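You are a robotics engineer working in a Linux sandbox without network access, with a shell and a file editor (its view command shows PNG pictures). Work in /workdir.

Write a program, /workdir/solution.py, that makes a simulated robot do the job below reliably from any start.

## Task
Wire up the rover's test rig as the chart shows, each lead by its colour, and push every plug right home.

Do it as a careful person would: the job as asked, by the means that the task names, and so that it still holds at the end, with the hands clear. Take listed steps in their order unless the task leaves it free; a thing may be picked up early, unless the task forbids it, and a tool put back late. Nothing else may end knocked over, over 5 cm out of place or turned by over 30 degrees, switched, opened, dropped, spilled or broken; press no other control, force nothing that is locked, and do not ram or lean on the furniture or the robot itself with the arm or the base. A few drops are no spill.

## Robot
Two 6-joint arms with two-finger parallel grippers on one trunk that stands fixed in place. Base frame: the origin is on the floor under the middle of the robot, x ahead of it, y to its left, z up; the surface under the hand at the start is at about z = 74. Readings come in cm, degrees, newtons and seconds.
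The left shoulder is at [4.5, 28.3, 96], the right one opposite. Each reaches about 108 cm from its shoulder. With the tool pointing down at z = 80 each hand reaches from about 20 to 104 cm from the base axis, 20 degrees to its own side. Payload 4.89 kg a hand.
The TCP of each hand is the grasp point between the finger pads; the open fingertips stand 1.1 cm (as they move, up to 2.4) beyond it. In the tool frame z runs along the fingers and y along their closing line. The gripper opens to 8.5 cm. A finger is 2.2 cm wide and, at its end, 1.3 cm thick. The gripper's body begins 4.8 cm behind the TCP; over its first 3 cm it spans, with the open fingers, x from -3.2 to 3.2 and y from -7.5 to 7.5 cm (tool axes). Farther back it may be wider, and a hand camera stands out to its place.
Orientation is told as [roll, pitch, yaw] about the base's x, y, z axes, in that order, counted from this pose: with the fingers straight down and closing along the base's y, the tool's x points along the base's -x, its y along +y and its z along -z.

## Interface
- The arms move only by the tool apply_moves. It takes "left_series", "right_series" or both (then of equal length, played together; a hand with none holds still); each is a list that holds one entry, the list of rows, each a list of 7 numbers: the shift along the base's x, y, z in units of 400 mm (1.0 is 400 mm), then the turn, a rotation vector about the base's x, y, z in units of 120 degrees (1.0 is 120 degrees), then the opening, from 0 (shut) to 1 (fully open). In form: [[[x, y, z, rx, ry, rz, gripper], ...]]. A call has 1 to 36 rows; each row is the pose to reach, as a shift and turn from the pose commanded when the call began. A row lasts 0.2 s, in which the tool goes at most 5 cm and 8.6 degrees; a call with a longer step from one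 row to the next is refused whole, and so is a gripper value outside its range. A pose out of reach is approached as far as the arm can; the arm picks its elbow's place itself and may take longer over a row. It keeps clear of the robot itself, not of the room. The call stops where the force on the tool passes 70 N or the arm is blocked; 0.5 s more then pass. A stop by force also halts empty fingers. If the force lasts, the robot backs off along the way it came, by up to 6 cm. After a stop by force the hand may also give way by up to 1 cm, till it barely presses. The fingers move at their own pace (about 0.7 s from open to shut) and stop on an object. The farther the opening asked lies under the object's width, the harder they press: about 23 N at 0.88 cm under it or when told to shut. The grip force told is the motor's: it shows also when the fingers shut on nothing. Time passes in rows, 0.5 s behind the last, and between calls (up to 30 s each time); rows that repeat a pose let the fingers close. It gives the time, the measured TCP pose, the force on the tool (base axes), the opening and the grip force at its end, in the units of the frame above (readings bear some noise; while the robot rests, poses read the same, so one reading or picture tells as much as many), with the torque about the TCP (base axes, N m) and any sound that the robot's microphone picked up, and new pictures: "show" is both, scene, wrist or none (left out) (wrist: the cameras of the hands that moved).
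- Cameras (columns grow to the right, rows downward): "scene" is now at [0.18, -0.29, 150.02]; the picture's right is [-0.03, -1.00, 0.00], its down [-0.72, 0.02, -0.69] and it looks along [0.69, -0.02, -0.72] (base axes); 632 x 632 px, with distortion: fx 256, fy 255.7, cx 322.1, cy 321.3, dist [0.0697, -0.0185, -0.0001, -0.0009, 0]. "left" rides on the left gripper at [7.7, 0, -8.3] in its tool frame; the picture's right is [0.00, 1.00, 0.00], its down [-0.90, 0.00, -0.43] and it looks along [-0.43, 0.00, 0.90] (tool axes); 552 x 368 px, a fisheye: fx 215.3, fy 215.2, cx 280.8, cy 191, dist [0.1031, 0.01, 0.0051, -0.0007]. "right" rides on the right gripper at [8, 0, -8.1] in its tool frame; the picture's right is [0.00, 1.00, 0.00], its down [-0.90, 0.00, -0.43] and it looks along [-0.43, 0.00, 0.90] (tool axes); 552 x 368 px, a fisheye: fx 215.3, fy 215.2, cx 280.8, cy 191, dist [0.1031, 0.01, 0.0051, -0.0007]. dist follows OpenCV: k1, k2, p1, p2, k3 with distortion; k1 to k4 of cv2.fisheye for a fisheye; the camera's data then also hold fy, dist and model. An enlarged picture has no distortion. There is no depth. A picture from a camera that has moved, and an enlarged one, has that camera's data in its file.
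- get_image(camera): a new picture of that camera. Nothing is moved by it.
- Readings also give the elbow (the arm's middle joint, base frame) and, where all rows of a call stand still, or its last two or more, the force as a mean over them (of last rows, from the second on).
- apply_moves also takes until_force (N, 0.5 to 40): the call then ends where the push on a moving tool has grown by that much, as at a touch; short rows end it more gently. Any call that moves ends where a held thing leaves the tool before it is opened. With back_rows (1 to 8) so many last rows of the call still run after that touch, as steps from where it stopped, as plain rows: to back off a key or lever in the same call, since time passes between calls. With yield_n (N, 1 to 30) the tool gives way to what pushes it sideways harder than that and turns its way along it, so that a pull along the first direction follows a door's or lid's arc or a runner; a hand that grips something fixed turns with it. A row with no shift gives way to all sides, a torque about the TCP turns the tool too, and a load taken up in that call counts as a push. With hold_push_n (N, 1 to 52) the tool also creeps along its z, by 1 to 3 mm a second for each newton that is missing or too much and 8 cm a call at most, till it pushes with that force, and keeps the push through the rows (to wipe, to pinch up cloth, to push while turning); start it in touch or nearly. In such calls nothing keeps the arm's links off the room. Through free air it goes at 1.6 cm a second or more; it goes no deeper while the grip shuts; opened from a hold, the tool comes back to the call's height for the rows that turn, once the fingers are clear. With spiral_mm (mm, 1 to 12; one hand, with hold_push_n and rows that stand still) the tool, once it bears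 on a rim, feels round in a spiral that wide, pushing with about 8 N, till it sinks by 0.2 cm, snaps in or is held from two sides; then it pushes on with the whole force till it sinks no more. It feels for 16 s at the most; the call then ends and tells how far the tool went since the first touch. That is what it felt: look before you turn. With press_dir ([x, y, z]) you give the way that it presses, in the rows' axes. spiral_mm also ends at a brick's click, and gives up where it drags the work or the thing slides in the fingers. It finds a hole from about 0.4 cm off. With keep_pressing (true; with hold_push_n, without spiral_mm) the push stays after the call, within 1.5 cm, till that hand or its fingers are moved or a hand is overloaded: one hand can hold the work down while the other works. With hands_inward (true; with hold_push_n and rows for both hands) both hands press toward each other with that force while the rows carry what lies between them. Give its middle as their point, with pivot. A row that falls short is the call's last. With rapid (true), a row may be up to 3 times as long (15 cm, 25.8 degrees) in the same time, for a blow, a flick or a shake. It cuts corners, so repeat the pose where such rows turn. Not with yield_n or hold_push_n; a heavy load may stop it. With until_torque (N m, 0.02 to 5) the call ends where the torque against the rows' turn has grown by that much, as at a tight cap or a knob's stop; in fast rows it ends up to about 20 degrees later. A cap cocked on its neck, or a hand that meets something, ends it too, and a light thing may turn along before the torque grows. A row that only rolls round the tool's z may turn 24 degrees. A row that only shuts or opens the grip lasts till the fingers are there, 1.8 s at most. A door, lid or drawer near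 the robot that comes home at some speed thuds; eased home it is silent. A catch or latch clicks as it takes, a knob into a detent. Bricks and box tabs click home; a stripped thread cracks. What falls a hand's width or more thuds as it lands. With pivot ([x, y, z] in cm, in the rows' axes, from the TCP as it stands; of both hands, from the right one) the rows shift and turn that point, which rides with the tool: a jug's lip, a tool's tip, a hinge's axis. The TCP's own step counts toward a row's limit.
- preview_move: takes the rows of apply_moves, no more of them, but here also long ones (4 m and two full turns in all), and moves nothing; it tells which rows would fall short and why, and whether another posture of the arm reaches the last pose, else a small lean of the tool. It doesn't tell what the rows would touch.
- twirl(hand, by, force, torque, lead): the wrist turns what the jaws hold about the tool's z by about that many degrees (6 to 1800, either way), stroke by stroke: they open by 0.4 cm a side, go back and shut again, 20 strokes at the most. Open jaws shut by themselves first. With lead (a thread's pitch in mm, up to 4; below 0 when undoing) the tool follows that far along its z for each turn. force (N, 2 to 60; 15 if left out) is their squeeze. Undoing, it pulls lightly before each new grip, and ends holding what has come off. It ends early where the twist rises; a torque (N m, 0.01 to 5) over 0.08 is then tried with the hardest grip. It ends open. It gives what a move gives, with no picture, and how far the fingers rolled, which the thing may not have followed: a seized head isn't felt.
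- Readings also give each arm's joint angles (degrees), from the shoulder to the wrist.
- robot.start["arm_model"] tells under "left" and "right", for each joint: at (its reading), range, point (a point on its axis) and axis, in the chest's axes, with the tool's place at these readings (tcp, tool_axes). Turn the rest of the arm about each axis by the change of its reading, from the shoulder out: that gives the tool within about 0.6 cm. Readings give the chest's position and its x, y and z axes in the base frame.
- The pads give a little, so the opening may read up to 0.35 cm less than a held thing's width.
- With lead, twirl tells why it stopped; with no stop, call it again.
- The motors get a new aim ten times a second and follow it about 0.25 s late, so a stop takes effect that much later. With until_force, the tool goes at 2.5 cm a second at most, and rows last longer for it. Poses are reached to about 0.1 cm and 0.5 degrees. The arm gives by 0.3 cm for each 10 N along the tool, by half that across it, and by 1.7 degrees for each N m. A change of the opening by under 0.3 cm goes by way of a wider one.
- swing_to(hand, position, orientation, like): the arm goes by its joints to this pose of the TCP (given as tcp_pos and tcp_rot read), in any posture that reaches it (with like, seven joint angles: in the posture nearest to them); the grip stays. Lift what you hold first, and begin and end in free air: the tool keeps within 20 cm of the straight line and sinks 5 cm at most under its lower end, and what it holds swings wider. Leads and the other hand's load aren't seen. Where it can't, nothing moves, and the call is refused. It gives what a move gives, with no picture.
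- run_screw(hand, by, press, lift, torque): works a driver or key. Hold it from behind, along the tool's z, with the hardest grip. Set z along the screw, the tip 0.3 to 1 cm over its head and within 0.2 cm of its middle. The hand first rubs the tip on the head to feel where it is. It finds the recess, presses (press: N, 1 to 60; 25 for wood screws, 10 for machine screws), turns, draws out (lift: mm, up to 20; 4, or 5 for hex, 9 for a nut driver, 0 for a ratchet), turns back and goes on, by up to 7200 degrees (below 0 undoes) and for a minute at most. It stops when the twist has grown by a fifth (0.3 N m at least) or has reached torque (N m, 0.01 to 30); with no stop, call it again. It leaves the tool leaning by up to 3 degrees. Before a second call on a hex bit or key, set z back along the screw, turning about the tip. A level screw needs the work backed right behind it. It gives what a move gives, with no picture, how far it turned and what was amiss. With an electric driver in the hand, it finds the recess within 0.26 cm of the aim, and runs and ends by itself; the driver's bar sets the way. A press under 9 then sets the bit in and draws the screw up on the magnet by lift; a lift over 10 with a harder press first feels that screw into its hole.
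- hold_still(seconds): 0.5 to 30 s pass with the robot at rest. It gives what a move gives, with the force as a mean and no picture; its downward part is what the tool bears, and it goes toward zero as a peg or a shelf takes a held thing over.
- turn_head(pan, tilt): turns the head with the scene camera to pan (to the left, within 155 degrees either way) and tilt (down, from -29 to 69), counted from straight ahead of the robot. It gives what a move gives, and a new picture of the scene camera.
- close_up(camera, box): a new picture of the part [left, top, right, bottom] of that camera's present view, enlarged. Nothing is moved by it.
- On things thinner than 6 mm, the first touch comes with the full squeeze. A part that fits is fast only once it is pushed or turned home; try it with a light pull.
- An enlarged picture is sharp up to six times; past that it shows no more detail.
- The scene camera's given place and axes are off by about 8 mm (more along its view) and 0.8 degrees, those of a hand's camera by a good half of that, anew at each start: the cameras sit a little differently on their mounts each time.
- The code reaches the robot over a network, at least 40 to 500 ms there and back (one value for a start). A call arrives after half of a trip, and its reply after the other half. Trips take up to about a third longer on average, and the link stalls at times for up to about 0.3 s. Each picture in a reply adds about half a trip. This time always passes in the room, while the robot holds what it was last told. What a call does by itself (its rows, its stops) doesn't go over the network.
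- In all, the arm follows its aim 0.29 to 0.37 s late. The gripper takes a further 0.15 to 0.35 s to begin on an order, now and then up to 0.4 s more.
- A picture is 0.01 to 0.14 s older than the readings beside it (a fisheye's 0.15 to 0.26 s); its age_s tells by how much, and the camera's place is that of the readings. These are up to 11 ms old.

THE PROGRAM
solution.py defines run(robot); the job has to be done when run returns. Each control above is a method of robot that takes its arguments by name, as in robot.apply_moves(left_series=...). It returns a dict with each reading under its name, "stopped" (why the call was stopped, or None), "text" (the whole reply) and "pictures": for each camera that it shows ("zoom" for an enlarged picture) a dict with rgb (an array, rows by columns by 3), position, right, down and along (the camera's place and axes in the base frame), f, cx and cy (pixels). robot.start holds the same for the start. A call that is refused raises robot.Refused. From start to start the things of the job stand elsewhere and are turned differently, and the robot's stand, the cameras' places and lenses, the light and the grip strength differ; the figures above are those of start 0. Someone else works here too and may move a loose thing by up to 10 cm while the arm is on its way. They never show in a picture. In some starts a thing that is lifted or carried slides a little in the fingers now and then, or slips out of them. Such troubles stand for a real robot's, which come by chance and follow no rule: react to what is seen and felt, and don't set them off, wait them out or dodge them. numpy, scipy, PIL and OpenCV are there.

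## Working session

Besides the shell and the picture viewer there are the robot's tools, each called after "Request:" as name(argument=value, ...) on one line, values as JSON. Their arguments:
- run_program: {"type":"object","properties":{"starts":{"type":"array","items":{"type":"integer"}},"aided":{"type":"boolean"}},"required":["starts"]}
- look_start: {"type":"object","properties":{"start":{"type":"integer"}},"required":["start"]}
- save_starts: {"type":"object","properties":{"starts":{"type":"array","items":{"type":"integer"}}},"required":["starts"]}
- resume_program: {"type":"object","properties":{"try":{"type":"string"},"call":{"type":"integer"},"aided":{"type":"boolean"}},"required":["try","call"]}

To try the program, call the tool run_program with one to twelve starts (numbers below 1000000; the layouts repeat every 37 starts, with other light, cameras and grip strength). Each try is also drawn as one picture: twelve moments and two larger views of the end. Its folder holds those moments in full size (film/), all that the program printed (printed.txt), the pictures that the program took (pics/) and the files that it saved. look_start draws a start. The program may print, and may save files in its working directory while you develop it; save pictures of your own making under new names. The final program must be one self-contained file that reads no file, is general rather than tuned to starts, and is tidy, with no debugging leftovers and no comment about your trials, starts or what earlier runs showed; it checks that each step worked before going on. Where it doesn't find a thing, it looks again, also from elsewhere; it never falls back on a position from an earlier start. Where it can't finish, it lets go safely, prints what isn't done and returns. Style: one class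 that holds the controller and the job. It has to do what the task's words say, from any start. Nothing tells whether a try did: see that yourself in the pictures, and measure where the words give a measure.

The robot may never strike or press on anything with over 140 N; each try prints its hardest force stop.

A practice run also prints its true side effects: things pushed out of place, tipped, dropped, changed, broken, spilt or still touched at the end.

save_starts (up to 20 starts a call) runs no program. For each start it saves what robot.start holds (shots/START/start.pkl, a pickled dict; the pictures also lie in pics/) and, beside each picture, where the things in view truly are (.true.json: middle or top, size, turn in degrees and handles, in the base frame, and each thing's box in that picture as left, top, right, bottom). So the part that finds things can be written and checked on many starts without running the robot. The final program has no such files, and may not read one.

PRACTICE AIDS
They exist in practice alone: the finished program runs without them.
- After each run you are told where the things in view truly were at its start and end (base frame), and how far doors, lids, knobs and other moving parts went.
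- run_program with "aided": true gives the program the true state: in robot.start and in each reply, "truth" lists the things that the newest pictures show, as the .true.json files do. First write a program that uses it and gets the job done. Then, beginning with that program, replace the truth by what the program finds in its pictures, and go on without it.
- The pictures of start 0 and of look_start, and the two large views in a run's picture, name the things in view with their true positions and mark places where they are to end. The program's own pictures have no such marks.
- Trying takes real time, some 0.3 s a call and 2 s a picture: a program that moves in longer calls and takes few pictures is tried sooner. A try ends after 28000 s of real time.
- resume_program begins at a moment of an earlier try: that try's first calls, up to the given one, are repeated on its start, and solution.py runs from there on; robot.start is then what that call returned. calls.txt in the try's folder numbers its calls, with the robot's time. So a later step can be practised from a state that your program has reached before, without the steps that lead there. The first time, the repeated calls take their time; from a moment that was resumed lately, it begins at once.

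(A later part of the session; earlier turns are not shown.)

View /workdir/runs/036_start1119/film.png

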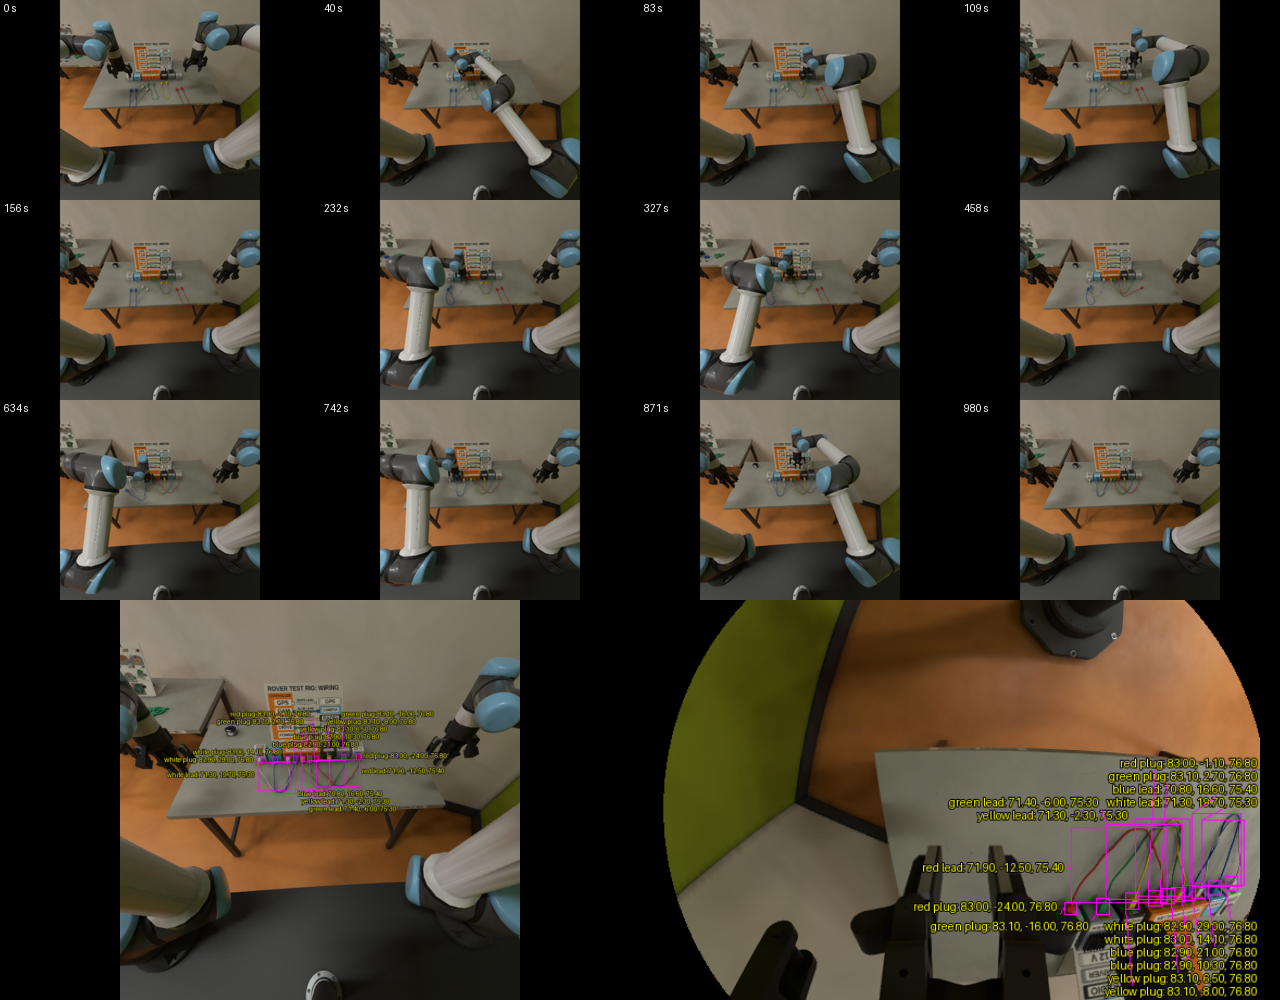

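Request:
run_program(starts=[1121,1122,1123,1124,1125,1126,1127,1128,1129,1130,1131,1132], aided=true)

```text
start 1121: the program ran to its end; ended at 1031 s after 442 calls; force stops 0; side effects: none; picture: runs/037_start1121/film.png
truly, at the start (base frame, cm): white lead middle [63.3, 23.5, 74.3]; white plug middle [76.0, 25.0, 74.6], turned -96.0 degrees; white plug middle [75.4, 19.4, 74.6], turned -96.0 degrees; blue lead middle [65.0, 36.8, 74.3]; blue plug middle [77.7, 36.6, 74.6], turned -104.0 degrees; blue plug middle [76.4, 31.1, 74.6], turned -104.0 degrees; yellow lead middle [62.6, -1.0, 74.3]; yellow plug middle [75.4, -2.8, 74.6], turned -111.0 degrees; yellow plug middle [73.4, -8.1, 74.6], turned -111.0 degrees; green lead middle [63.9, 11.0, 74.3]; green plug middle [76.7, 9.2, 74.6], turned -111.0 degrees; green plug middle [74.8, 4.0, 74.6], turned -111.0 degrees; red lead middle [56.9, -15.1, 74.3]; red plug middle [69.5, -13.3, 74.6], turned -94.0 degrees; red plug middle [69.1, -18.9, 74.6], turned -94.0 degrees
truly, at the end (base frame, cm): white lead middle [71.2, 24.9, 75.3]; white plug middle [82.9, 34.0, 76.8], turned -90.0 degrees; white plug middle [82.9, 19.1, 76.8], turned -90.0 degrees; blue lead middle [70.8, 21.9, 75.5]; blue plug middle [82.9, 26.0, 76.8], turned -90.0 degrees; blue plug middle [82.9, 15.3, 76.8], turned -90.0 degrees; yellow lead middle [71.1, 3.2, 75.4]; yellow plug middle [83.1, 11.5, 76.8], turned -90.0 degrees; yellow plug middle [83.1, -3.0, 76.9], turned -90.0 degrees; green lead middle [71.6, 0.1, 75.3]; green plug middle [83.1, 7.7, 76.8], turned -90.0 degrees; green plug middle [83.1, -11.0, 76.8], turned -90.0 degrees; red lead middle [71.8, -7.4, 75.4]; red plug middle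 [83.0, 3.9, 76.7], turned -90.0 degrees; red plug middle [83.0, -19.0, 76.8], turned -90.0 degrees
stress False throw False
All ten plugs are home.
t=1030 []

start 1122: the program ran to its end; ended at 866 s after 421 calls; force stops 0; side effects: none; picture: runs/037_start1122/film.png
truly, at the start (base frame, cm): white lead middle [57.0, -2.4, 74.3]; white plug middle [66.4, 6.5, 74.6], turned -59.0 degrees; white plug middle [68.8, 1.4, 74.6], turned -61.0 degrees; blue lead middle [54.5, 19.6, 74.3]; blue plug middle [67.2, 20.1, 74.6], turned -100.0 degrees; blue plug middle [66.2, 14.6, 74.6], turned -100.0 degrees; yellow lead middle [56.8, -23.6, 74.4]; yellow plug middle [67.1, -15.8, 74.6], turned -68.0 degrees; yellow plug middle [69.3, -20.8, 74.6], turned -70.0 degrees; green lead middle [60.1, -9.5, 74.4]; green plug middle [72.0, -4.0, 74.6], turned -73.0 degrees; green plug middle [72.8, -9.5, 74.6], turned -80.0 degrees; red lead middle [56.3, -27.5, 74.5]; red plug middle [69.1, -28.4, 74.6], turned -106.0 degrees; red plug middle [67.3, -33.8, 74.6], turned -102.0 degrees
truly, at the end (base frame, cm): white lead middle [66.2, 9.7, 75.3]; white plug middle [77.9, 19.0, 76.8], turned -90.0 degrees; white plug middle [77.9, 4.1, 76.8], turned -90.0 degrees; blue lead middle [65.8, 6.6, 75.4]; blue plug middle [77.9, 11.0, 76.8], turned -90.0 degrees; blue plug middle [77.9, 0.3, 76.8], turned -90.0 degrees; yellow lead middle [67.8, -15.3, 75.5]; yellow plug middle [78.1, -3.5, 76.8], turned -90.0 degrees; yellow plug middle [78.1, -18.0, 76.8], turned -90.0 degrees; green lead middle [66.5, -15.6, 75.4]; green plug middle [78.1, -7.3, 76.8], turned -90.0 degrees; green plug middle [78.1, -26.0, 76.8], turned -90.0 degrees;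 red lead middle [67.3, -20.8, 75.8]; red plug middle [78.0, -11.1, 76.8], turned -90.0 degrees; red plug middle [78.0, -34.0, 76.8], turned -90.0 degrees
stress False throw False
All ten plugs are home.
t=866 []

start 1123: the program ran to its end; ended at 1076 s after 488 calls; force stops 0; side effects: none; picture: runs/037_start1123/film.png
truly, at the start (base frame, cm): white lead middle [62.9, 10.7, 74.3]; white plug middle [75.6, 13.4, 74.6], turned -97.0 degrees; white plug middle [74.9, 7.8, 74.6], turned -97.0 degrees; blue lead middle [53.9, 10.2, 74.2]; blue plug middle [65.7, 15.0, 74.6], turned -80.0 degrees; blue plug middle [66.6, 9.5, 74.6], turned -80.0 degrees; yellow lead middle [66.9, -15.9, 74.4]; yellow plug middle [77.8, -10.0, 74.6], turned -75.0 degrees; yellow plug middle [79.9, -14.0, 74.6], turned -74.0 degrees; green lead middle [64.7, -0.8, 74.3]; green plug middle [77.6, 0.9, 74.6], turned -95.0 degrees; green plug middle [77.1, -4.7, 74.6], turned -95.0 degrees; red lead middle [66.3, -21.5, 74.3]; red plug middle [79.1, -21.6, 74.6], turned -102.0 degrees; red plug middle [77.8, -27.0, 74.6], turned -103.0 degrees
truly, at the end (base frame, cm): white lead middle [71.0, 15.6, 75.4]; white plug middle [82.9, 24.0, 76.8], turned -90.0 degrees; white plug middle [82.9, 9.1, 76.8], turned -90.0 degrees; blue lead middle [70.8, 11.6, 75.3]; blue plug middle [82.9, 16.0, 76.8], turned -90.0 degrees; blue plug middle [82.9, 5.3, 76.8], turned -90.0 degrees; yellow lead middle [72.0, -6.9, 75.5]; yellow plug middle [83.1, 1.5, 76.8], turned -90.0 degrees; yellow plug middle [83.2, -13.0, 76.8], turned -90.0 degrees; green lead middle [71.3, -10.9, 75.6]; green plug middle [83.1, -2.3, 76.8], turned -90.0 degrees; green plug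 middle [83.1, -21.0, 76.8], turned -90.0 degrees; red lead middle [72.0, -16.7, 75.5]; red plug middle [83.0, -6.1, 76.8], turned -90.0 degrees; red plug middle [83.0, -29.0, 76.8], turned -90.0 degrees
stress False throw False
All ten plugs are home.
t=1075 ['POWER']

start 1124: the program ran to its end; ended at 946 s after 455 calls; force stops 0; side effects: none; picture: runs/037_start1124/film.png
truly, at the start (base frame, cm): white lead middle [64.7, 19.7, 74.3]; white plug middle [77.3, 21.7, 74.6], turned -94.0 degrees; white plug middle [76.9, 16.1, 74.6], turned -94.0 degrees; blue lead middle [66.5, 36.8, 74.3]; blue plug middle [78.6, 32.8, 74.6], turned -121.0 degrees; blue plug middle [75.7, 28.0, 74.6], turned -121.0 degrees; yellow lead middle [63.0, -7.1, 74.3]; yellow plug middle [74.2, -0.7, 74.6], turned -73.0 degrees; yellow plug middle [75.9, -6.0, 74.6], turned -73.0 degrees; green lead middle [68.4, 4.7, 74.3]; green plug middle [80.4, 9.5, 74.6], turned -81.0 degrees; green plug middle [81.3, 4.0, 74.6], turned -81.0 degrees; red lead middle [70.6, -23.6, 74.3]; red plug middle [81.8, -17.5, 74.6], turned -74.0 degrees; red plug middle [83.4, -22.8, 74.6], turned -74.0 degrees
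truly, at the end (base frame, cm): white lead middle [76.5, 24.0, 75.2]; white plug middle [87.9, 34.0, 76.7], turned -90.0 degrees; white plug middle [88.0, 19.1, 76.8], turned -90.0 degrees; blue lead middle [75.8, 21.5, 75.4]; blue plug middle [87.9, 26.0, 76.7], turned -90.0 degrees; blue plug middle [88.0, 15.3, 76.8], turned -90.0 degrees; yellow lead middle [76.1, 3.4, 75.3]; yellow plug middle [88.1, 11.5, 76.8], turned -90.0 degrees; yellow plug middle [88.1, -3.0, 76.8], turned -90.0 degrees; green lead middle [76.7, 0.2, 75.3]; green plug middle [88.1, 7.7, 76.8], turned -90.0 degrees; green plug middle [88.1, -11.0, 76.8], turned -90.0 degrees; red lead middle [76.8, -7.5, 75.5]; red plug middle [88.0, 3.9, 76.8], turned -90.0 degrees; red plug middle [88.0, -19.0, 76.8], turned -90.0 degrees
stress False throw False
All ten plugs are home.
t=946 ['RADIO unit', 'CAM']

start 1125: the program ran to its end; ended at 1030 s after 467 calls; force stops 0; side effects: none; picture: runs/037_start1125/film.png
truly, at the start (base frame, cm): white lead middle [54.4, 0.9, 74.3]; white plug middle [66.7, -1.6, 74.6], turned -111.0 degrees; white plug middle [65.1, -6.1, 74.6], turned -112.0 degrees; blue lead middle [60.1, 8.4, 74.3]; blue plug middle [72.0, 12.0, 74.6], turned -85.0 degrees; blue plug middle [73.1, 6.5, 74.6], turned -86.0 degrees; yellow lead middle [60.9, -24.1, 74.3]; yellow plug middle [73.8, -23.4, 74.6], turned -100.0 degrees; yellow plug middle [72.9, -29.0, 74.6], turned -100.0 degrees; green lead middle [57.1, -14.6, 74.3]; green plug middle [69.8, -12.1, 74.6], turned -91.0 degrees; green plug middle [69.6, -17.7, 74.6], turned -91.0 degrees; red lead middle [53.3, -35.2, 74.3]; red plug middle [66.0, -34.3, 74.6], turned -99.0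 degrees; red plug middle [65.2, -39.8, 74.6], turned -99.0 degrees
truly, at the end (base frame, cm): white lead middle [66.5, 4.0, 75.2]; white plug middle [77.9, 14.0, 76.7], turned -90.0 degrees; white plug middle [77.9, -0.9, 76.8], turned -90.0 degrees; blue lead middle [65.8, 1.5, 75.4]; blue plug middle [77.9, 6.0, 76.9], turned -90.0 degrees; blue plug middle [77.9, -4.7, 76.8], turned -90.0 degrees; yellow lead middle [66.1, -16.8, 75.4]; yellow plug middle [78.1, -8.5, 76.8], turned -90.0 degrees; yellow plug middle [78.1, -23.0, 76.8], turned -90.0 degrees; green lead middle [66.5, -20.0, 75.3]; green plug middle [78.1, -12.3, 76.8], turned -90.0 degrees; green plug middle [78.1, -31.0, 76.8], turned -90.0 degrees; red lead middle [66.8, -27.4, 75.5]; red plug middle [78.0, -16.1, 76.8], turned -90.0 degrees; red plug middle [78.0, -39.0, 76.8], turned -90.0 degrees
stress False throw False
All ten plugs are home.
t=1029 []

start 1126: the program ran to its end; ended at 1095 s after 499 calls; force stops 0; side effects: none; picture: runs/037_start1126/film.png
truly, at the start (base frame, cm): white lead middle [61.2, 8.2, 74.3]; white plug middle [73.8, 10.1, 74.6], turned -94.0 degrees; white plug middle [73.4, 4.5, 74.6], turned -94.0 degrees; blue lead middle [67.2, 22.7, 74.3]; blue plug middle [79.8, 24.7, 74.6], turned -94.0 degrees; blue plug middle [79.4, 19.1, 74.6], turned -94.0 degrees; yellow lead middle [59.4, -18.8, 74.3]; yellow plug middle [72.1, -16.6, 74.6], turned -93.0 degrees; yellow plug middle [71.8, -22.2, 74.6], turned -93.0 degrees; green lead middle [66.6, -0.1, 74.3]; green plug middle [79.5, -0.8, 74.6], turned -105.0 degrees; green plug middle [78.0, -6.2, 74.6], turned -105.0 degrees; red lead middle [64.7, -39.9, 74.3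]; red plug middle [75.1, -32.5, 74.6], turned -67.0 degrees; red plug middle [77.3, -37.6, 74.6], turned -67.0 degrees
truly, at the end (base frame, cm): white lead middle [71.1, 10.1, 75.3]; white plug middle [82.9, 19.0, 76.8], turned -90.0 degrees; white plug middle [82.9, 4.1, 76.8], turned -90.0 degrees; blue lead middle [70.8, 7.1, 75.5]; blue plug middle [82.9, 11.0, 76.8], turned -90.0 degrees; blue plug middle [82.9, 0.3, 76.8], turned -90.0 degrees; yellow lead middle [71.1, -11.6, 75.3]; yellow plug middle [83.1, -3.5, 76.8], turned -90.0 degrees; yellow plug middle [83.2, -17.9, 76.8], turned -90.0 degrees; green lead middle [71.6, -14.8, 75.3]; green plug middle [83.2, -7.3, 76.8], turned -90.0 degrees; green plug middle [83.2, -25.9, 76.8], turned -90.0 degrees; red lead middle [71.9, -22.4, 75.4]; red plug middle [83.0, -11.1, 76.8], turned -90.0 degrees; red plug middle [83.0, -34.0, 76.8], turned -90.0 degrees
stress False throw False
All ten plugs are home.
t=1094 []

start 1127: the program ran to its end; ended at 1105 s after 485 calls; force stops 0; side effects: none; picture: runs/037_start1127/film.png
truly, at the start (base frame, cm): white lead middle [59.7, 13.1, 74.3]; white plug middle [71.1, 18.9, 74.6], turned -76.0 degrees; white plug middle [72.5, 13.5, 74.6], turned -76.0 degrees; blue lead middle [62.7, 33.1, 74.3]; blue plug middle [75.3, 34.7, 74.6], turned -96.0 degrees; blue plug middle [74.8, 29.1, 74.6], turned -96.0 degrees; yellow lead middle [56.1, -8.5, 74.4]; yellow plug middle [68.7, -5.6, 74.6], turned -87.0 degrees; yellow plug middle [68.7, -11.0, 74.7], turned -92.0 degrees; green lead middle [62.1, 0.0, 74.3]; green plug middle [72.5, 7.7, 74.6], turned -66.0 degrees; green plug middle [74.8, 2.6, 74.6], turned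 -66.0 degrees; red lead middle [60.8, -15.5, 74.4]; red plug middle [73.3, -15.5, 74.6], turned -100.0 degrees; red plug middle [72.5, -21.1, 74.6], turned -101.0 degrees
truly, at the end (base frame, cm): white lead middle [66.1, 20.1, 75.3]; white plug middle [78.0, 29.0, 76.8], turned -90.0 degrees; white plug middle [77.9, 14.1, 76.8], turned -90.0 degrees; blue lead middle [65.9, 17.1, 75.5]; blue plug middle [77.9, 21.0, 76.8], turned -90.0 degrees; blue plug middle [77.9, 10.3, 76.8], turned -90.0 degrees; yellow lead middle [67.2, -1.6, 75.6]; yellow plug middle [78.1, 6.5, 76.8], turned -90.0 degrees; yellow plug middle [78.1, -8.0, 76.8], turned -90.0 degrees; green lead middle [66.4, -5.6, 75.4]; green plug middle [78.2, 2.7, 76.8], turned -90.0 degrees; green plug middle [78.1, -16.0, 76.8], turned -90.0 degrees; red lead middle [66.9, -11.9, 75.6]; red plug middle [78.0, -1.1, 76.8], turned -90.0 degrees; red plug middle [78.0, -24.0, 76.8], turned -90.0 degrees
stress False throw False
All ten plugs are home.
t=1105 ['RADIO unit', 'RADIO unit']

start 1128: the program ran to its end; ended at 1131 s after 526 calls; force stops 0; side effects: none; picture: runs/037_start1128/film.png
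truly, at the start (base frame, cm): white lead middle [54.1, 16.2, 74.3]; white plug middle [66.4, 19.5, 74.6], turned -88.0 degrees; white plug middle [66.6, 13.9, 74.6], turned -88.0 degrees; blue lead middle [55.9, 33.8, 74.3]; blue plug middle [68.3, 36.6, 74.6], turned -90.0 degrees; blue plug middle [68.3, 31.0, 74.6], turned -90.0 degrees; yellow lead middle [52.8, -9.2, 74.3]; yellow plug middle [64.2, -3.3, 74.6], turned -75.0 degrees; yellow plug middle [65.7, -8.7, 74.6], turned -75.0 degrees; green lead middle [56.6, 6.7, 74.3]; green plug middle [69.3, 9.1, 74.6], turned -91.0 degrees; green plug middle [69.1, 3.5, 74.6], turned -91.0 degrees; red lead middle [57.1, -18.4, 74.3]; red plug middle [68.9, -13.5, 74.6], turned -80.0 degrees; red plug middle [69.9, -19.0, 74.6], turned -80.0 degrees; solder reel middle [101.0, 54.5, 75.5], turned -110.0 degrees
truly, at the end (base frame, cm): white lead middle [61.2, 24.8, 75.3]; white plug middle [72.9, 34.0, 76.8], turned -90.0 degrees; white plug middle [72.9, 19.1, 76.8], turned -90.0 degrees; blue lead middle [60.8, 21.7, 75.4]; blue plug middle [72.9, 26.0, 76.8], turned -90.0 degrees; blue plug middle [72.9, 15.3, 76.8], turned -90.0 degrees; yellow lead middle [61.2, 3.1, 75.2]; yellow plug middle [73.1, 11.5, 76.8], turned -90.0 degrees; yellow plug middle [73.1, -3.0, 76.8], turned -90.0 degrees; green lead middle [61.5, -0.5, 75.3]; green plug middle [73.1, 7.7, 76.8], turned -90.0 degrees; green plug middle [73.1, -11.0, 76.8], turned -90.0 degrees; red lead middle [61.8, -7.5, 75.3]; red plug middle [73.0, 3.9, 76.8], turned -90.0 degrees; red plug middle [73.0, -19.0, 76.8], turned -90.0 degrees
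stress False throw False
All ten plugs are home.
t=1131 []

start 1129: the program ran to its end; ended at 1031 s after 472 calls; force stops 0; side effects: none; picture: runs/037_start1129/film.png
truly, at the start (base frame, cm): white lead middle [61.6, 7.8, 74.3]; white plug middle [74.1, 7.9, 74.6], turned -95.0 degrees; white plug middle [73.3, 2.4, 74.6], turned -107.0 degrees; blue lead middle [61.6, 18.2, 74.3]; blue plug middle [73.4, 23.4, 74.6], turned -76.0 degrees; blue plug middle [74.2, 17.7, 74.6], turned -79.0 degrees; yellow lead middle [54.7, -16.9, 74.3]; yellow plug middle [67.6, -17.0, 74.6], turned -103.0 degrees; yellow plug middle [66.3, -22.5, 74.6], turned -103.0 degrees; green lead middle [62.7, -13.1, 74.3]; green plug middle [72.6, -11.2, 74.6], turned -58.0 degrees; green plug middle [75.6, -16.0, 74.6], turned -58.0 degrees; red lead middle [50.8, -35.1, 74.3]; red plug middle [61.2, -27.6, 74.6], turned -67.0 degrees; red plug middle [63.4, -32.7, 74.6], turned -67.0 degrees
truly, at the end (base frame, cm): white lead middle [66.2, 9.8, 75.3]; white plug middle [77.9, 19.0, 76.8], turned -90.0 degrees; white plug middle [77.9, 4.1, 76.8], turned -90.0 degrees; blue lead middle [65.8, 6.8, 75.4]; blue plug middle [77.9, 11.0, 76.8], turned -90.0 degrees; blue plug middle [77.9, 0.3, 76.8], turned -90.0 degrees; yellow lead middle [66.0, -10.9, 75.3]; yellow plug middle [78.2, -3.5, 76.8], turned -90.0 degrees; yellow plug middle [78.2, -17.9, 76.8], turned -90.0 degrees; green lead middle [67.6, -13.3, 75.3]; green plug middle [78.2, -7.2, 76.8], turned -90.0 degrees; green plug middle [78.2, -26.0, 76.8], turned -90.0 degrees; red lead middle [66.9, -22.6, 75.4]; red plug middle [78.0, -11.1, 76.8], turned -90.0 degrees; red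 plug middle [78.0, -34.0, 76.8], turned -90.0 degrees
stress False throw False
All ten plugs are home.
t=1030 []

start 1130: the program ran to its end; ended at 1160 s after 521 calls; force stops 0; side effects: none; picture: runs/037_start1130/film.png
truly, at the start (base frame, cm): white lead middle [56.4, 17.3, 74.3]; white plug middle [68.9, 19.3, 74.6], turned -94.0 degrees; white plug middle [68.6, 13.7, 74.6], turned -94.0 degrees; blue lead middle [59.9, 29.7, 74.3]; blue plug middle [72.5, 31.3, 74.6], turned -95.0 degrees; blue plug middle [72.0, 25.7, 74.6], turned -95.0 degrees; yellow lead middle [59.7, -14.8, 74.4]; yellow plug middle [68.6, -5.5, 74.6], turned -59.0 degrees; yellow plug middle [71.7, -10.2, 74.6], turned -56.0 degrees; green lead middle [55.0, 3.0, 74.3]; green plug middle [67.6, 6.0, 74.6], turned -89.0 degrees; green plug middle [67.7, 0.4, 74.6], turned -89.0 degrees; red lead middle [52.5, -16.1, 74.4]; red plug middle [65.6, -16.7, 74.6], turned -100.0 degrees; red plug middle [63.6, -21.7, 74.7], turned -103.0 degrees
truly, at the end (base frame, cm): white lead middle [66.2, 19.8, 75.3]; white plug middle [77.9, 29.0, 76.8], turned -90.0 degrees; white plug middle [77.9, 14.1, 76.8], turned -90.0 degrees; blue lead middle [65.8, 16.7, 75.4]; blue plug middle [77.9, 21.0, 76.8], turned -90.0 degrees; blue plug middle [77.9, 10.3, 76.8], turned -90.0 degrees; yellow lead middle [66.1, -0.6, 75.4]; yellow plug middle [78.1, 6.5, 76.8], turned -90.0 degrees; yellow plug middle [78.1, -8.0, 76.8], turned -90.0 degrees; green lead middle [66.3, -6.6, 75.4]; green plug middle [78.1, 2.7, 76.8], turned -90.0 degrees; green plug middle [78.2, -16.0, 76.8], turned -90.0 degrees; red lead middle [66.9, -12.8, 75.3]; red plug middle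 [78.0, -1.1, 76.8], turned -90.0 degrees; red plug middle [78.0, -24.0, 76.8], turned -90.0 degrees
stress False throw False
All ten plugs are home.
t=1160 ['POWER', 'POWER', 'POWER']

start 1131: the program ran to its end; ended at 905 s after 444 calls; force stops 0; side effects: none; picture: runs/037_start1131/film.png
truly, at the start (base frame, cm): white lead middle [61.9, -2.5, 74.3]; white plug middle [73.1, 3.4, 74.6], turned -75.0 degrees; white plug middle [74.6, -2.0, 74.6], turned -75.0 degrees; blue lead middle [58.9, 10.2, 74.3]; blue plug middle [71.0, 14.3, 74.6], turned -84.0 degrees; blue plug middle [71.6, 8.8, 74.6], turned -84.0 degrees; yellow lead middle [59.4, -25.4, 74.4]; yellow plug middle [70.2, -17.9, 74.6], turned -70.0 degrees; yellow plug middle [72.5, -24.7, 74.6], turned -73.0 degrees; green lead middle [65.6, -18.8, 74.3]; green plug middle [77.6, -14.2, 74.6], turned -80.0 degrees; green plug middle [78.5, -19.7, 74.6], turned -80.0 degrees; red lead middle [56.5, -40.1, 74.3]; red plug middle [67.5, -33.6, 74.6], turned -72.0 degrees; red plug middle [69.2, -38.9, 74.6], turned -72.0 degrees
truly, at the end (base frame, cm): white lead middle [71.2, 4.7, 75.3]; white plug middle [82.9, 14.0, 76.8], turned -90.0 degrees; white plug middle [82.9, -0.9, 76.8], turned -90.0 degrees; blue lead middle [70.8, 1.7, 75.5]; blue plug middle [82.9, 6.0, 76.8], turned -90.0 degrees; blue plug middle [82.9, -4.7, 76.8], turned -90.0 degrees; yellow lead middle [71.0, -15.3, 75.3]; yellow plug middle [83.1, -8.5, 76.8], turned -90.0 degrees; yellow plug middle [83.1, -23.0, 76.9], turned -90.0 degrees; green lead middle [71.3, -21.8, 75.4]; green plug middle [83.1, -12.3, 76.8], turned -90.0 degrees; green plug middle [83.1, -31.0, 76.8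], turned -90.0 degrees; red lead middle [71.8, -27.6, 75.4]; red plug middle [83.0, -16.1, 76.8], turned -90.0 degrees; red plug middle [83.0, -39.0, 76.8], turned -90.0 degrees
stress False throw False
All ten plugs are home.
t=905 []

start 1132: the program ran to its end; ended at 1019 s after 469 calls; force stops 0; side effects: none; picture: runs/037_start1132/film.png
truly, at the start (base frame, cm): white lead middle [60.4, 20.6, 75.9]; white plug middle [72.5, 20.5, 74.9], turned -148.0 degrees; white plug middle [72.3, 16.4, 74.9], turned -7.0 degrees; blue lead middle [57.2, 30.3, 74.3]; blue plug middle [69.7, 32.8, 74.6], turned -91.0 degrees; blue plug middle [69.6, 27.2, 74.6], turned -91.0 degrees; yellow lead middle [62.0, -1.4, 74.3]; yellow plug middle [73.8, -6.7, 74.6], turned -127.0 degrees; yellow plug middle [70.5, -11.2, 74.6], turned -127.0 degrees; green lead middle [61.5, 12.4, 74.3]; green plug middle [74.1, 8.8, 74.6], turned -114.0 degrees; green plug middle [71.1, 4.1, 74.6], turned -118.0 degrees; red lead middle [62.8, -29.5, 74.3]; red plug middle [74.0, -23.5, 74.6], turned -75.0 degrees; red plug middle [75.5, -28.9, 74.6], turned -75.0 degrees
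truly, at the end (base frame, cm): white lead middle [66.0, 21.0, 75.3]; white plug middle [77.9, 29.0, 76.8], turned -90.0 degrees; white plug middle [78.0, 14.1, 76.8], turned -90.0 degrees; blue lead middle [65.7, 15.9, 75.4]; blue plug middle [77.9, 21.0, 76.8], turned -90.0 degrees; blue plug middle [77.9, 10.3, 76.8], turned -90.0 degrees; yellow lead middle [66.1, -1.7, 75.3]; yellow plug middle [78.1, 6.5, 76.8], turned -90.0 degrees; yellow plug middle [78.1, -8.0, 76.8], turned -90.0 degrees; green lead middle [66.5, -5.2, 75.4]; green plug middle [78.1, 2.7, 76.8], turned -90.0 degrees; green plug middle [78.1, -16.0, 76.8], turned -90.0 degrees; red lead middle [66.9, -12.6, 75.4]; red plug middle [78.0, -1.1, 76.8], turned -90.0 degrees; red plug middle [78.0, -24.0, 76.8], turned -90.0 degrees
stress False throw False
All ten plugs are home.
t=1018 ['GPS unit']
```

```bash
cd /workdir/dev; cat acts.py | head -40; python3 acts.py 037_start1130 | cut -c1-260 | head -40; echo; python3 acts.py 036_start1119 | cut -c1-260 | head -30
```

```text
import sys,re
def acts(run):
    out=[]; cur=None
    for l in open('/workdir/runs/%s/log.txt'%run):
        m=re.search(r'pic (\d+) survey',l)
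        if m: cur=[m.group(1)]; out.append(cur); continue
        if cur is None: continue
        b=re.sub(r' +',' ',l.split(None,2)[2].strip()) if len(l.split(None,2))>2 else ''
        if b.startswith('PLAN'): cur.append(re.sub(r'\[ ','[',b[5:]).replace(' None',''))
        elif b.startswith('hover'): cur.append('hov'+(b[b.index('{'):] if '{' in b else ' lost'))
        elif b.startswith('FETCH') and 'False' in b: cur.append(b)
        elif b.startswith(('UNPLUG','TOPPLE','SEARCH','DRAW_BACK','REEL','THROWN')): cur.append(b)
        elif b.startswith('way'): cur.append(b)
        elif b.startswith('brush ->'): cur.append('brush='+b[9:10])
        elif b.startswith('plough ->'): cur.append('PLOUGH='+b[10:11])
        elif b.startswith('TOW'): cur.append('TOW')
        elif b.startswith('tow ->'): cur.append('tow='+b[7:])
        elif b.startswith('pinch'): m=re.search(r'-> (\w+) ([\d.]+)',b); cur.append('p%s%s'%(m.group(1)[0],m.group(2)))
        elif b.startswith('free_spot'): cur.append('spot'+b[b.index('->')+2:].replace(' 0.65',''))
        elif b.startswith('inspect') and 'False' in b: cur.append('inspFalse')
        elif b.startswith('mv') and ('force:6' in b or 'force:30' in b or 'thud' in b or 'pop' in b or 'spiral' in b or 'force:8' in b):
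            cur.append('<%s%s>'%(re.search(r'\{(.*?)\}',b).group(1).replace('until_force:','F'),''.join(' '+w for w in ('STOP'*('stopped' in b),'pop'*('pop' in b),'thud'*('thud' in b),'snap'*('snap' in b)) if w)))
        elif b.startswith('press_home'): cur.append('HOME' if 'True' in b else 'NOSNAP')
    return out
if __name__=='__main__':
    A=acts(sys.argv[1]); A=eval('A[%s]'%sys.argv[2]) if len(sys.argv)>2 else A
    for a in A: print(' '.join(a)[:330])
1 (DRIVER unit) g[-11.88 -6.25] y0 s0.84 {risk:0.00 room:1.75} hov{} grip [-0.12 0. 0. ] 0.61 1.84 pT1.80 <F6.40 STOP> HOME
5 (DRIVE) g[-11.38 -0.62] y45 s0.84 {risk:0.00 room:3.36} hov{} grip [-0.12 -0. 0. ] 43.42 3.27 pT1.80 <F8.20 STOP> HOME
9 DRAW_BACK CAMERA unit hov{} grip [-0.12 -0. 0. ] -6.22 1.83 TOW pT0.28 tow=None
12 DRAW_BACK CAM hov{} grip [-0.12 -0. 0. ] -6.20 2.66 TOW pT0.30 tow=None
15 (GPS unit) w[-10.38 12.88] y-3 s0.75 {risk:0.00 room:2.14} hov{} grip [-0.12 0. 0. ] -4.53 1.97 pT1.81 <F8.50 STOP> HOME
19 (GPS) w[-10.38 7.12] y-30 s0.76 {risk:0.00 room:6.46} hov{} grip [-0.12 0. 0. ] -26.96 6.47 pT1.82 HOME
23 (RADIO) y[-10.88 -12.12] y30 s0.81 {risk:0.20 room:2.05} hov{} grip [-0.12 0. 0. ] 30.78 2.12 pT1.79 HOME
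27 (RADIO unit) y[-7.25 -16.88] y36 s0.81 {risk:0.00 room:2.91} hov{} grip [-0.12 0. 0. ] 35.63 2.96 pT1.78 <F8.70 STOP> HOME
31 (POWER) r[-8.75 -16.38] y-15 s0.82 {risk:0.01 room:1.89} hov{yellow:[0. 4.96]} grip [-0.12 0. 0. ] -17.72 1.85 way [ 0.5 -0.5 0. ] brush=T pF2.61
34 (POWER) r[-8.5 -13.5] y3 s0.70 {risk:0.02 room:2.25} hov{yellow:[2.6 0. ]} grip [-0.12 0. 0. ] 3.00 2.59 way [ 0. -1.75 0. ] brush=T pF2.60
37 (POWER) r[-7.75 -12.25] y3 s0.76 {risk:0.01 room:1.43} hov{yellow:[1.25 3.13]} grip [-0.12 0. 0. ] 5.50 1.52 TOW pT0.33 tow=None
40 (12 V unit) r[-17.12 -26.38] y-33 s0.84 {risk:0.18 room:6.86} hov{} grip [-0.12 0. 0. ] -35.77 6.73 pT1.81 HOME
44 (POWER) r[-14.38 -15.25] y-21 s0.83 {risk:0.00 room:7.21} hov{yellow:[0. 2.01] green:[0. 4.68]} grip [-0.12 0. 0. ] -24.60 7.04 way [0. 0. 0.] brush=T pT1.82 HOME
49 (CAM) b[-11.75 19.62] y3 s0.86 {risk:0.36 room:2.58} hov{white:[0. 3.39]} grip [-0.12 0. 0. ] 2.51 2.65 way [ 0. -0.75 0. ] brush=T pT1.82 HOME
54 (CAMERA unit) b[-10.12 26.38] y39 s0.87 {risk:0.00 room:3.28} hov{} grip [-0.12 -0. 0. ] 38.20 3.25 pT1.82 HOME
58 pT1.80 pT1.83 pT1.80 pT1.79 pT1.82 pT1.82 pT1.79 pT1.79 pT1.80 pT1.80

1 (DRIVER unit) g[-6.12 -2.5 ] y3 s0.80 {risk:0.13 room:2.12} hov{} grip [-0.12 0. 0. ] 0.69 2.15 pT1.80 HOME
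5 (DRIVE) g[-6.25 2.62] y33 s0.81 {risk:0.00 room:2.61} hov{yellow:[0. 0.23]} grip [-0.12 -0. 0. ] 31.79 2.63 pT1.81 HOME
9 (GPS unit) w[-10.38 8.5 ] y-30 s0.76 {risk:0.03 room:2.15} hov{} grip [-0.12 -0. 0. ] -27.81 2.02 pT1.79 HOME
13 (GPS) w[-13. 3.] y-48 s0.77 {risk:0.00 room:8.74} hov{} grip [-0.12 0. 0. ] -45.49 8.99 pT1.80 <F6.70 STOP> HOME
17 DRAW_BACK RADIO unit hov{} grip [-0.12 -0. 0. ] 5.29 2.08 TOW pT0.28 tow=None
20 (RADIO) y[-5.5 -10.88] y3 s0.84 {risk:0.16 room:3.36} hov{} grip [-0.12 0. 0. ] 2.24 3.29 pT1.81 HOME
24 (RADIO unit) y[-8.25 -20.12] y159 s0.53 {risk:0.00 room:2.37} hov{green:[0.07 2.27]} grip [-0.12 0. 0. ] -25.03 2.25 way [0. 1. 0.] brush=T pT1.79 HOME
29 (POWER) r[-15.38 -26.38] y12 s0.84 {risk:0.00 room:2.09} hov{} grip [-0.12 -0. 0. ] 10.19 2.08 pT1.80 HOME
33 (12 V unit) r[-13.38 -31.75] y-57 s0.85 {risk:0.00 room:8.88} hov{} grip [-0.12 0. 0. ] -59.32 9.09 pT1.79 <F8.80 STOP> HOME
37 (CAM) b[-9.62 21.38] y6 s0.75 {risk:0.42 room:-0.31} hov{blue:[0. 0.16] white:[1.87 0.01]} hem grip [-0.12 -0. 0. ] -3.86 -0.44 way along 1.00 PLOUGH=T pT1.79
41 (CAM) b[-9.5 21.38] y6 s0.73 {risk:0.29 room:0.29} hov{white:[1.9 0. ]} grip [-0.12 0. 0. ] -1.77 0.42 way [ 0.75 -1.5 0. ] brush=T pF2.60
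44 (CAM) b[-9.75 23.75] y27 s0.87 {risk:0.25 room:-0.51} hov{blue:[0. 0.13] white:[0. 3.02]} hem grip [-0.12 -0.2 0. ] 26.56 -0.61 way along 1.50 TOW pT0.31 tow=None
47 (CAM) b[-15.12 20.75] y42 s0.90 {risk:0.18 room:0.56} hov{blue:[0. 2.66] white:[0. 2.71]} grip [-0.5 0. 0. ] 41.72 0.23 way [-1. 0.25 0. ] brush=T pT1.79 <F8.50 STOP> HOME
52 (CAMERA unit) b[-14.12 24.88] y45 s0.90 {risk:0.00 room:5.18} hov{} grip [-0.12 -0. 0. ] 44.88 5.25 pT1.80 HOME
56 pT1.82 pT1.80 pT1.80 pT1.81 pT1.79 pT1.80 pT1.79 pT1.79 pT1.80 pT1.79
```

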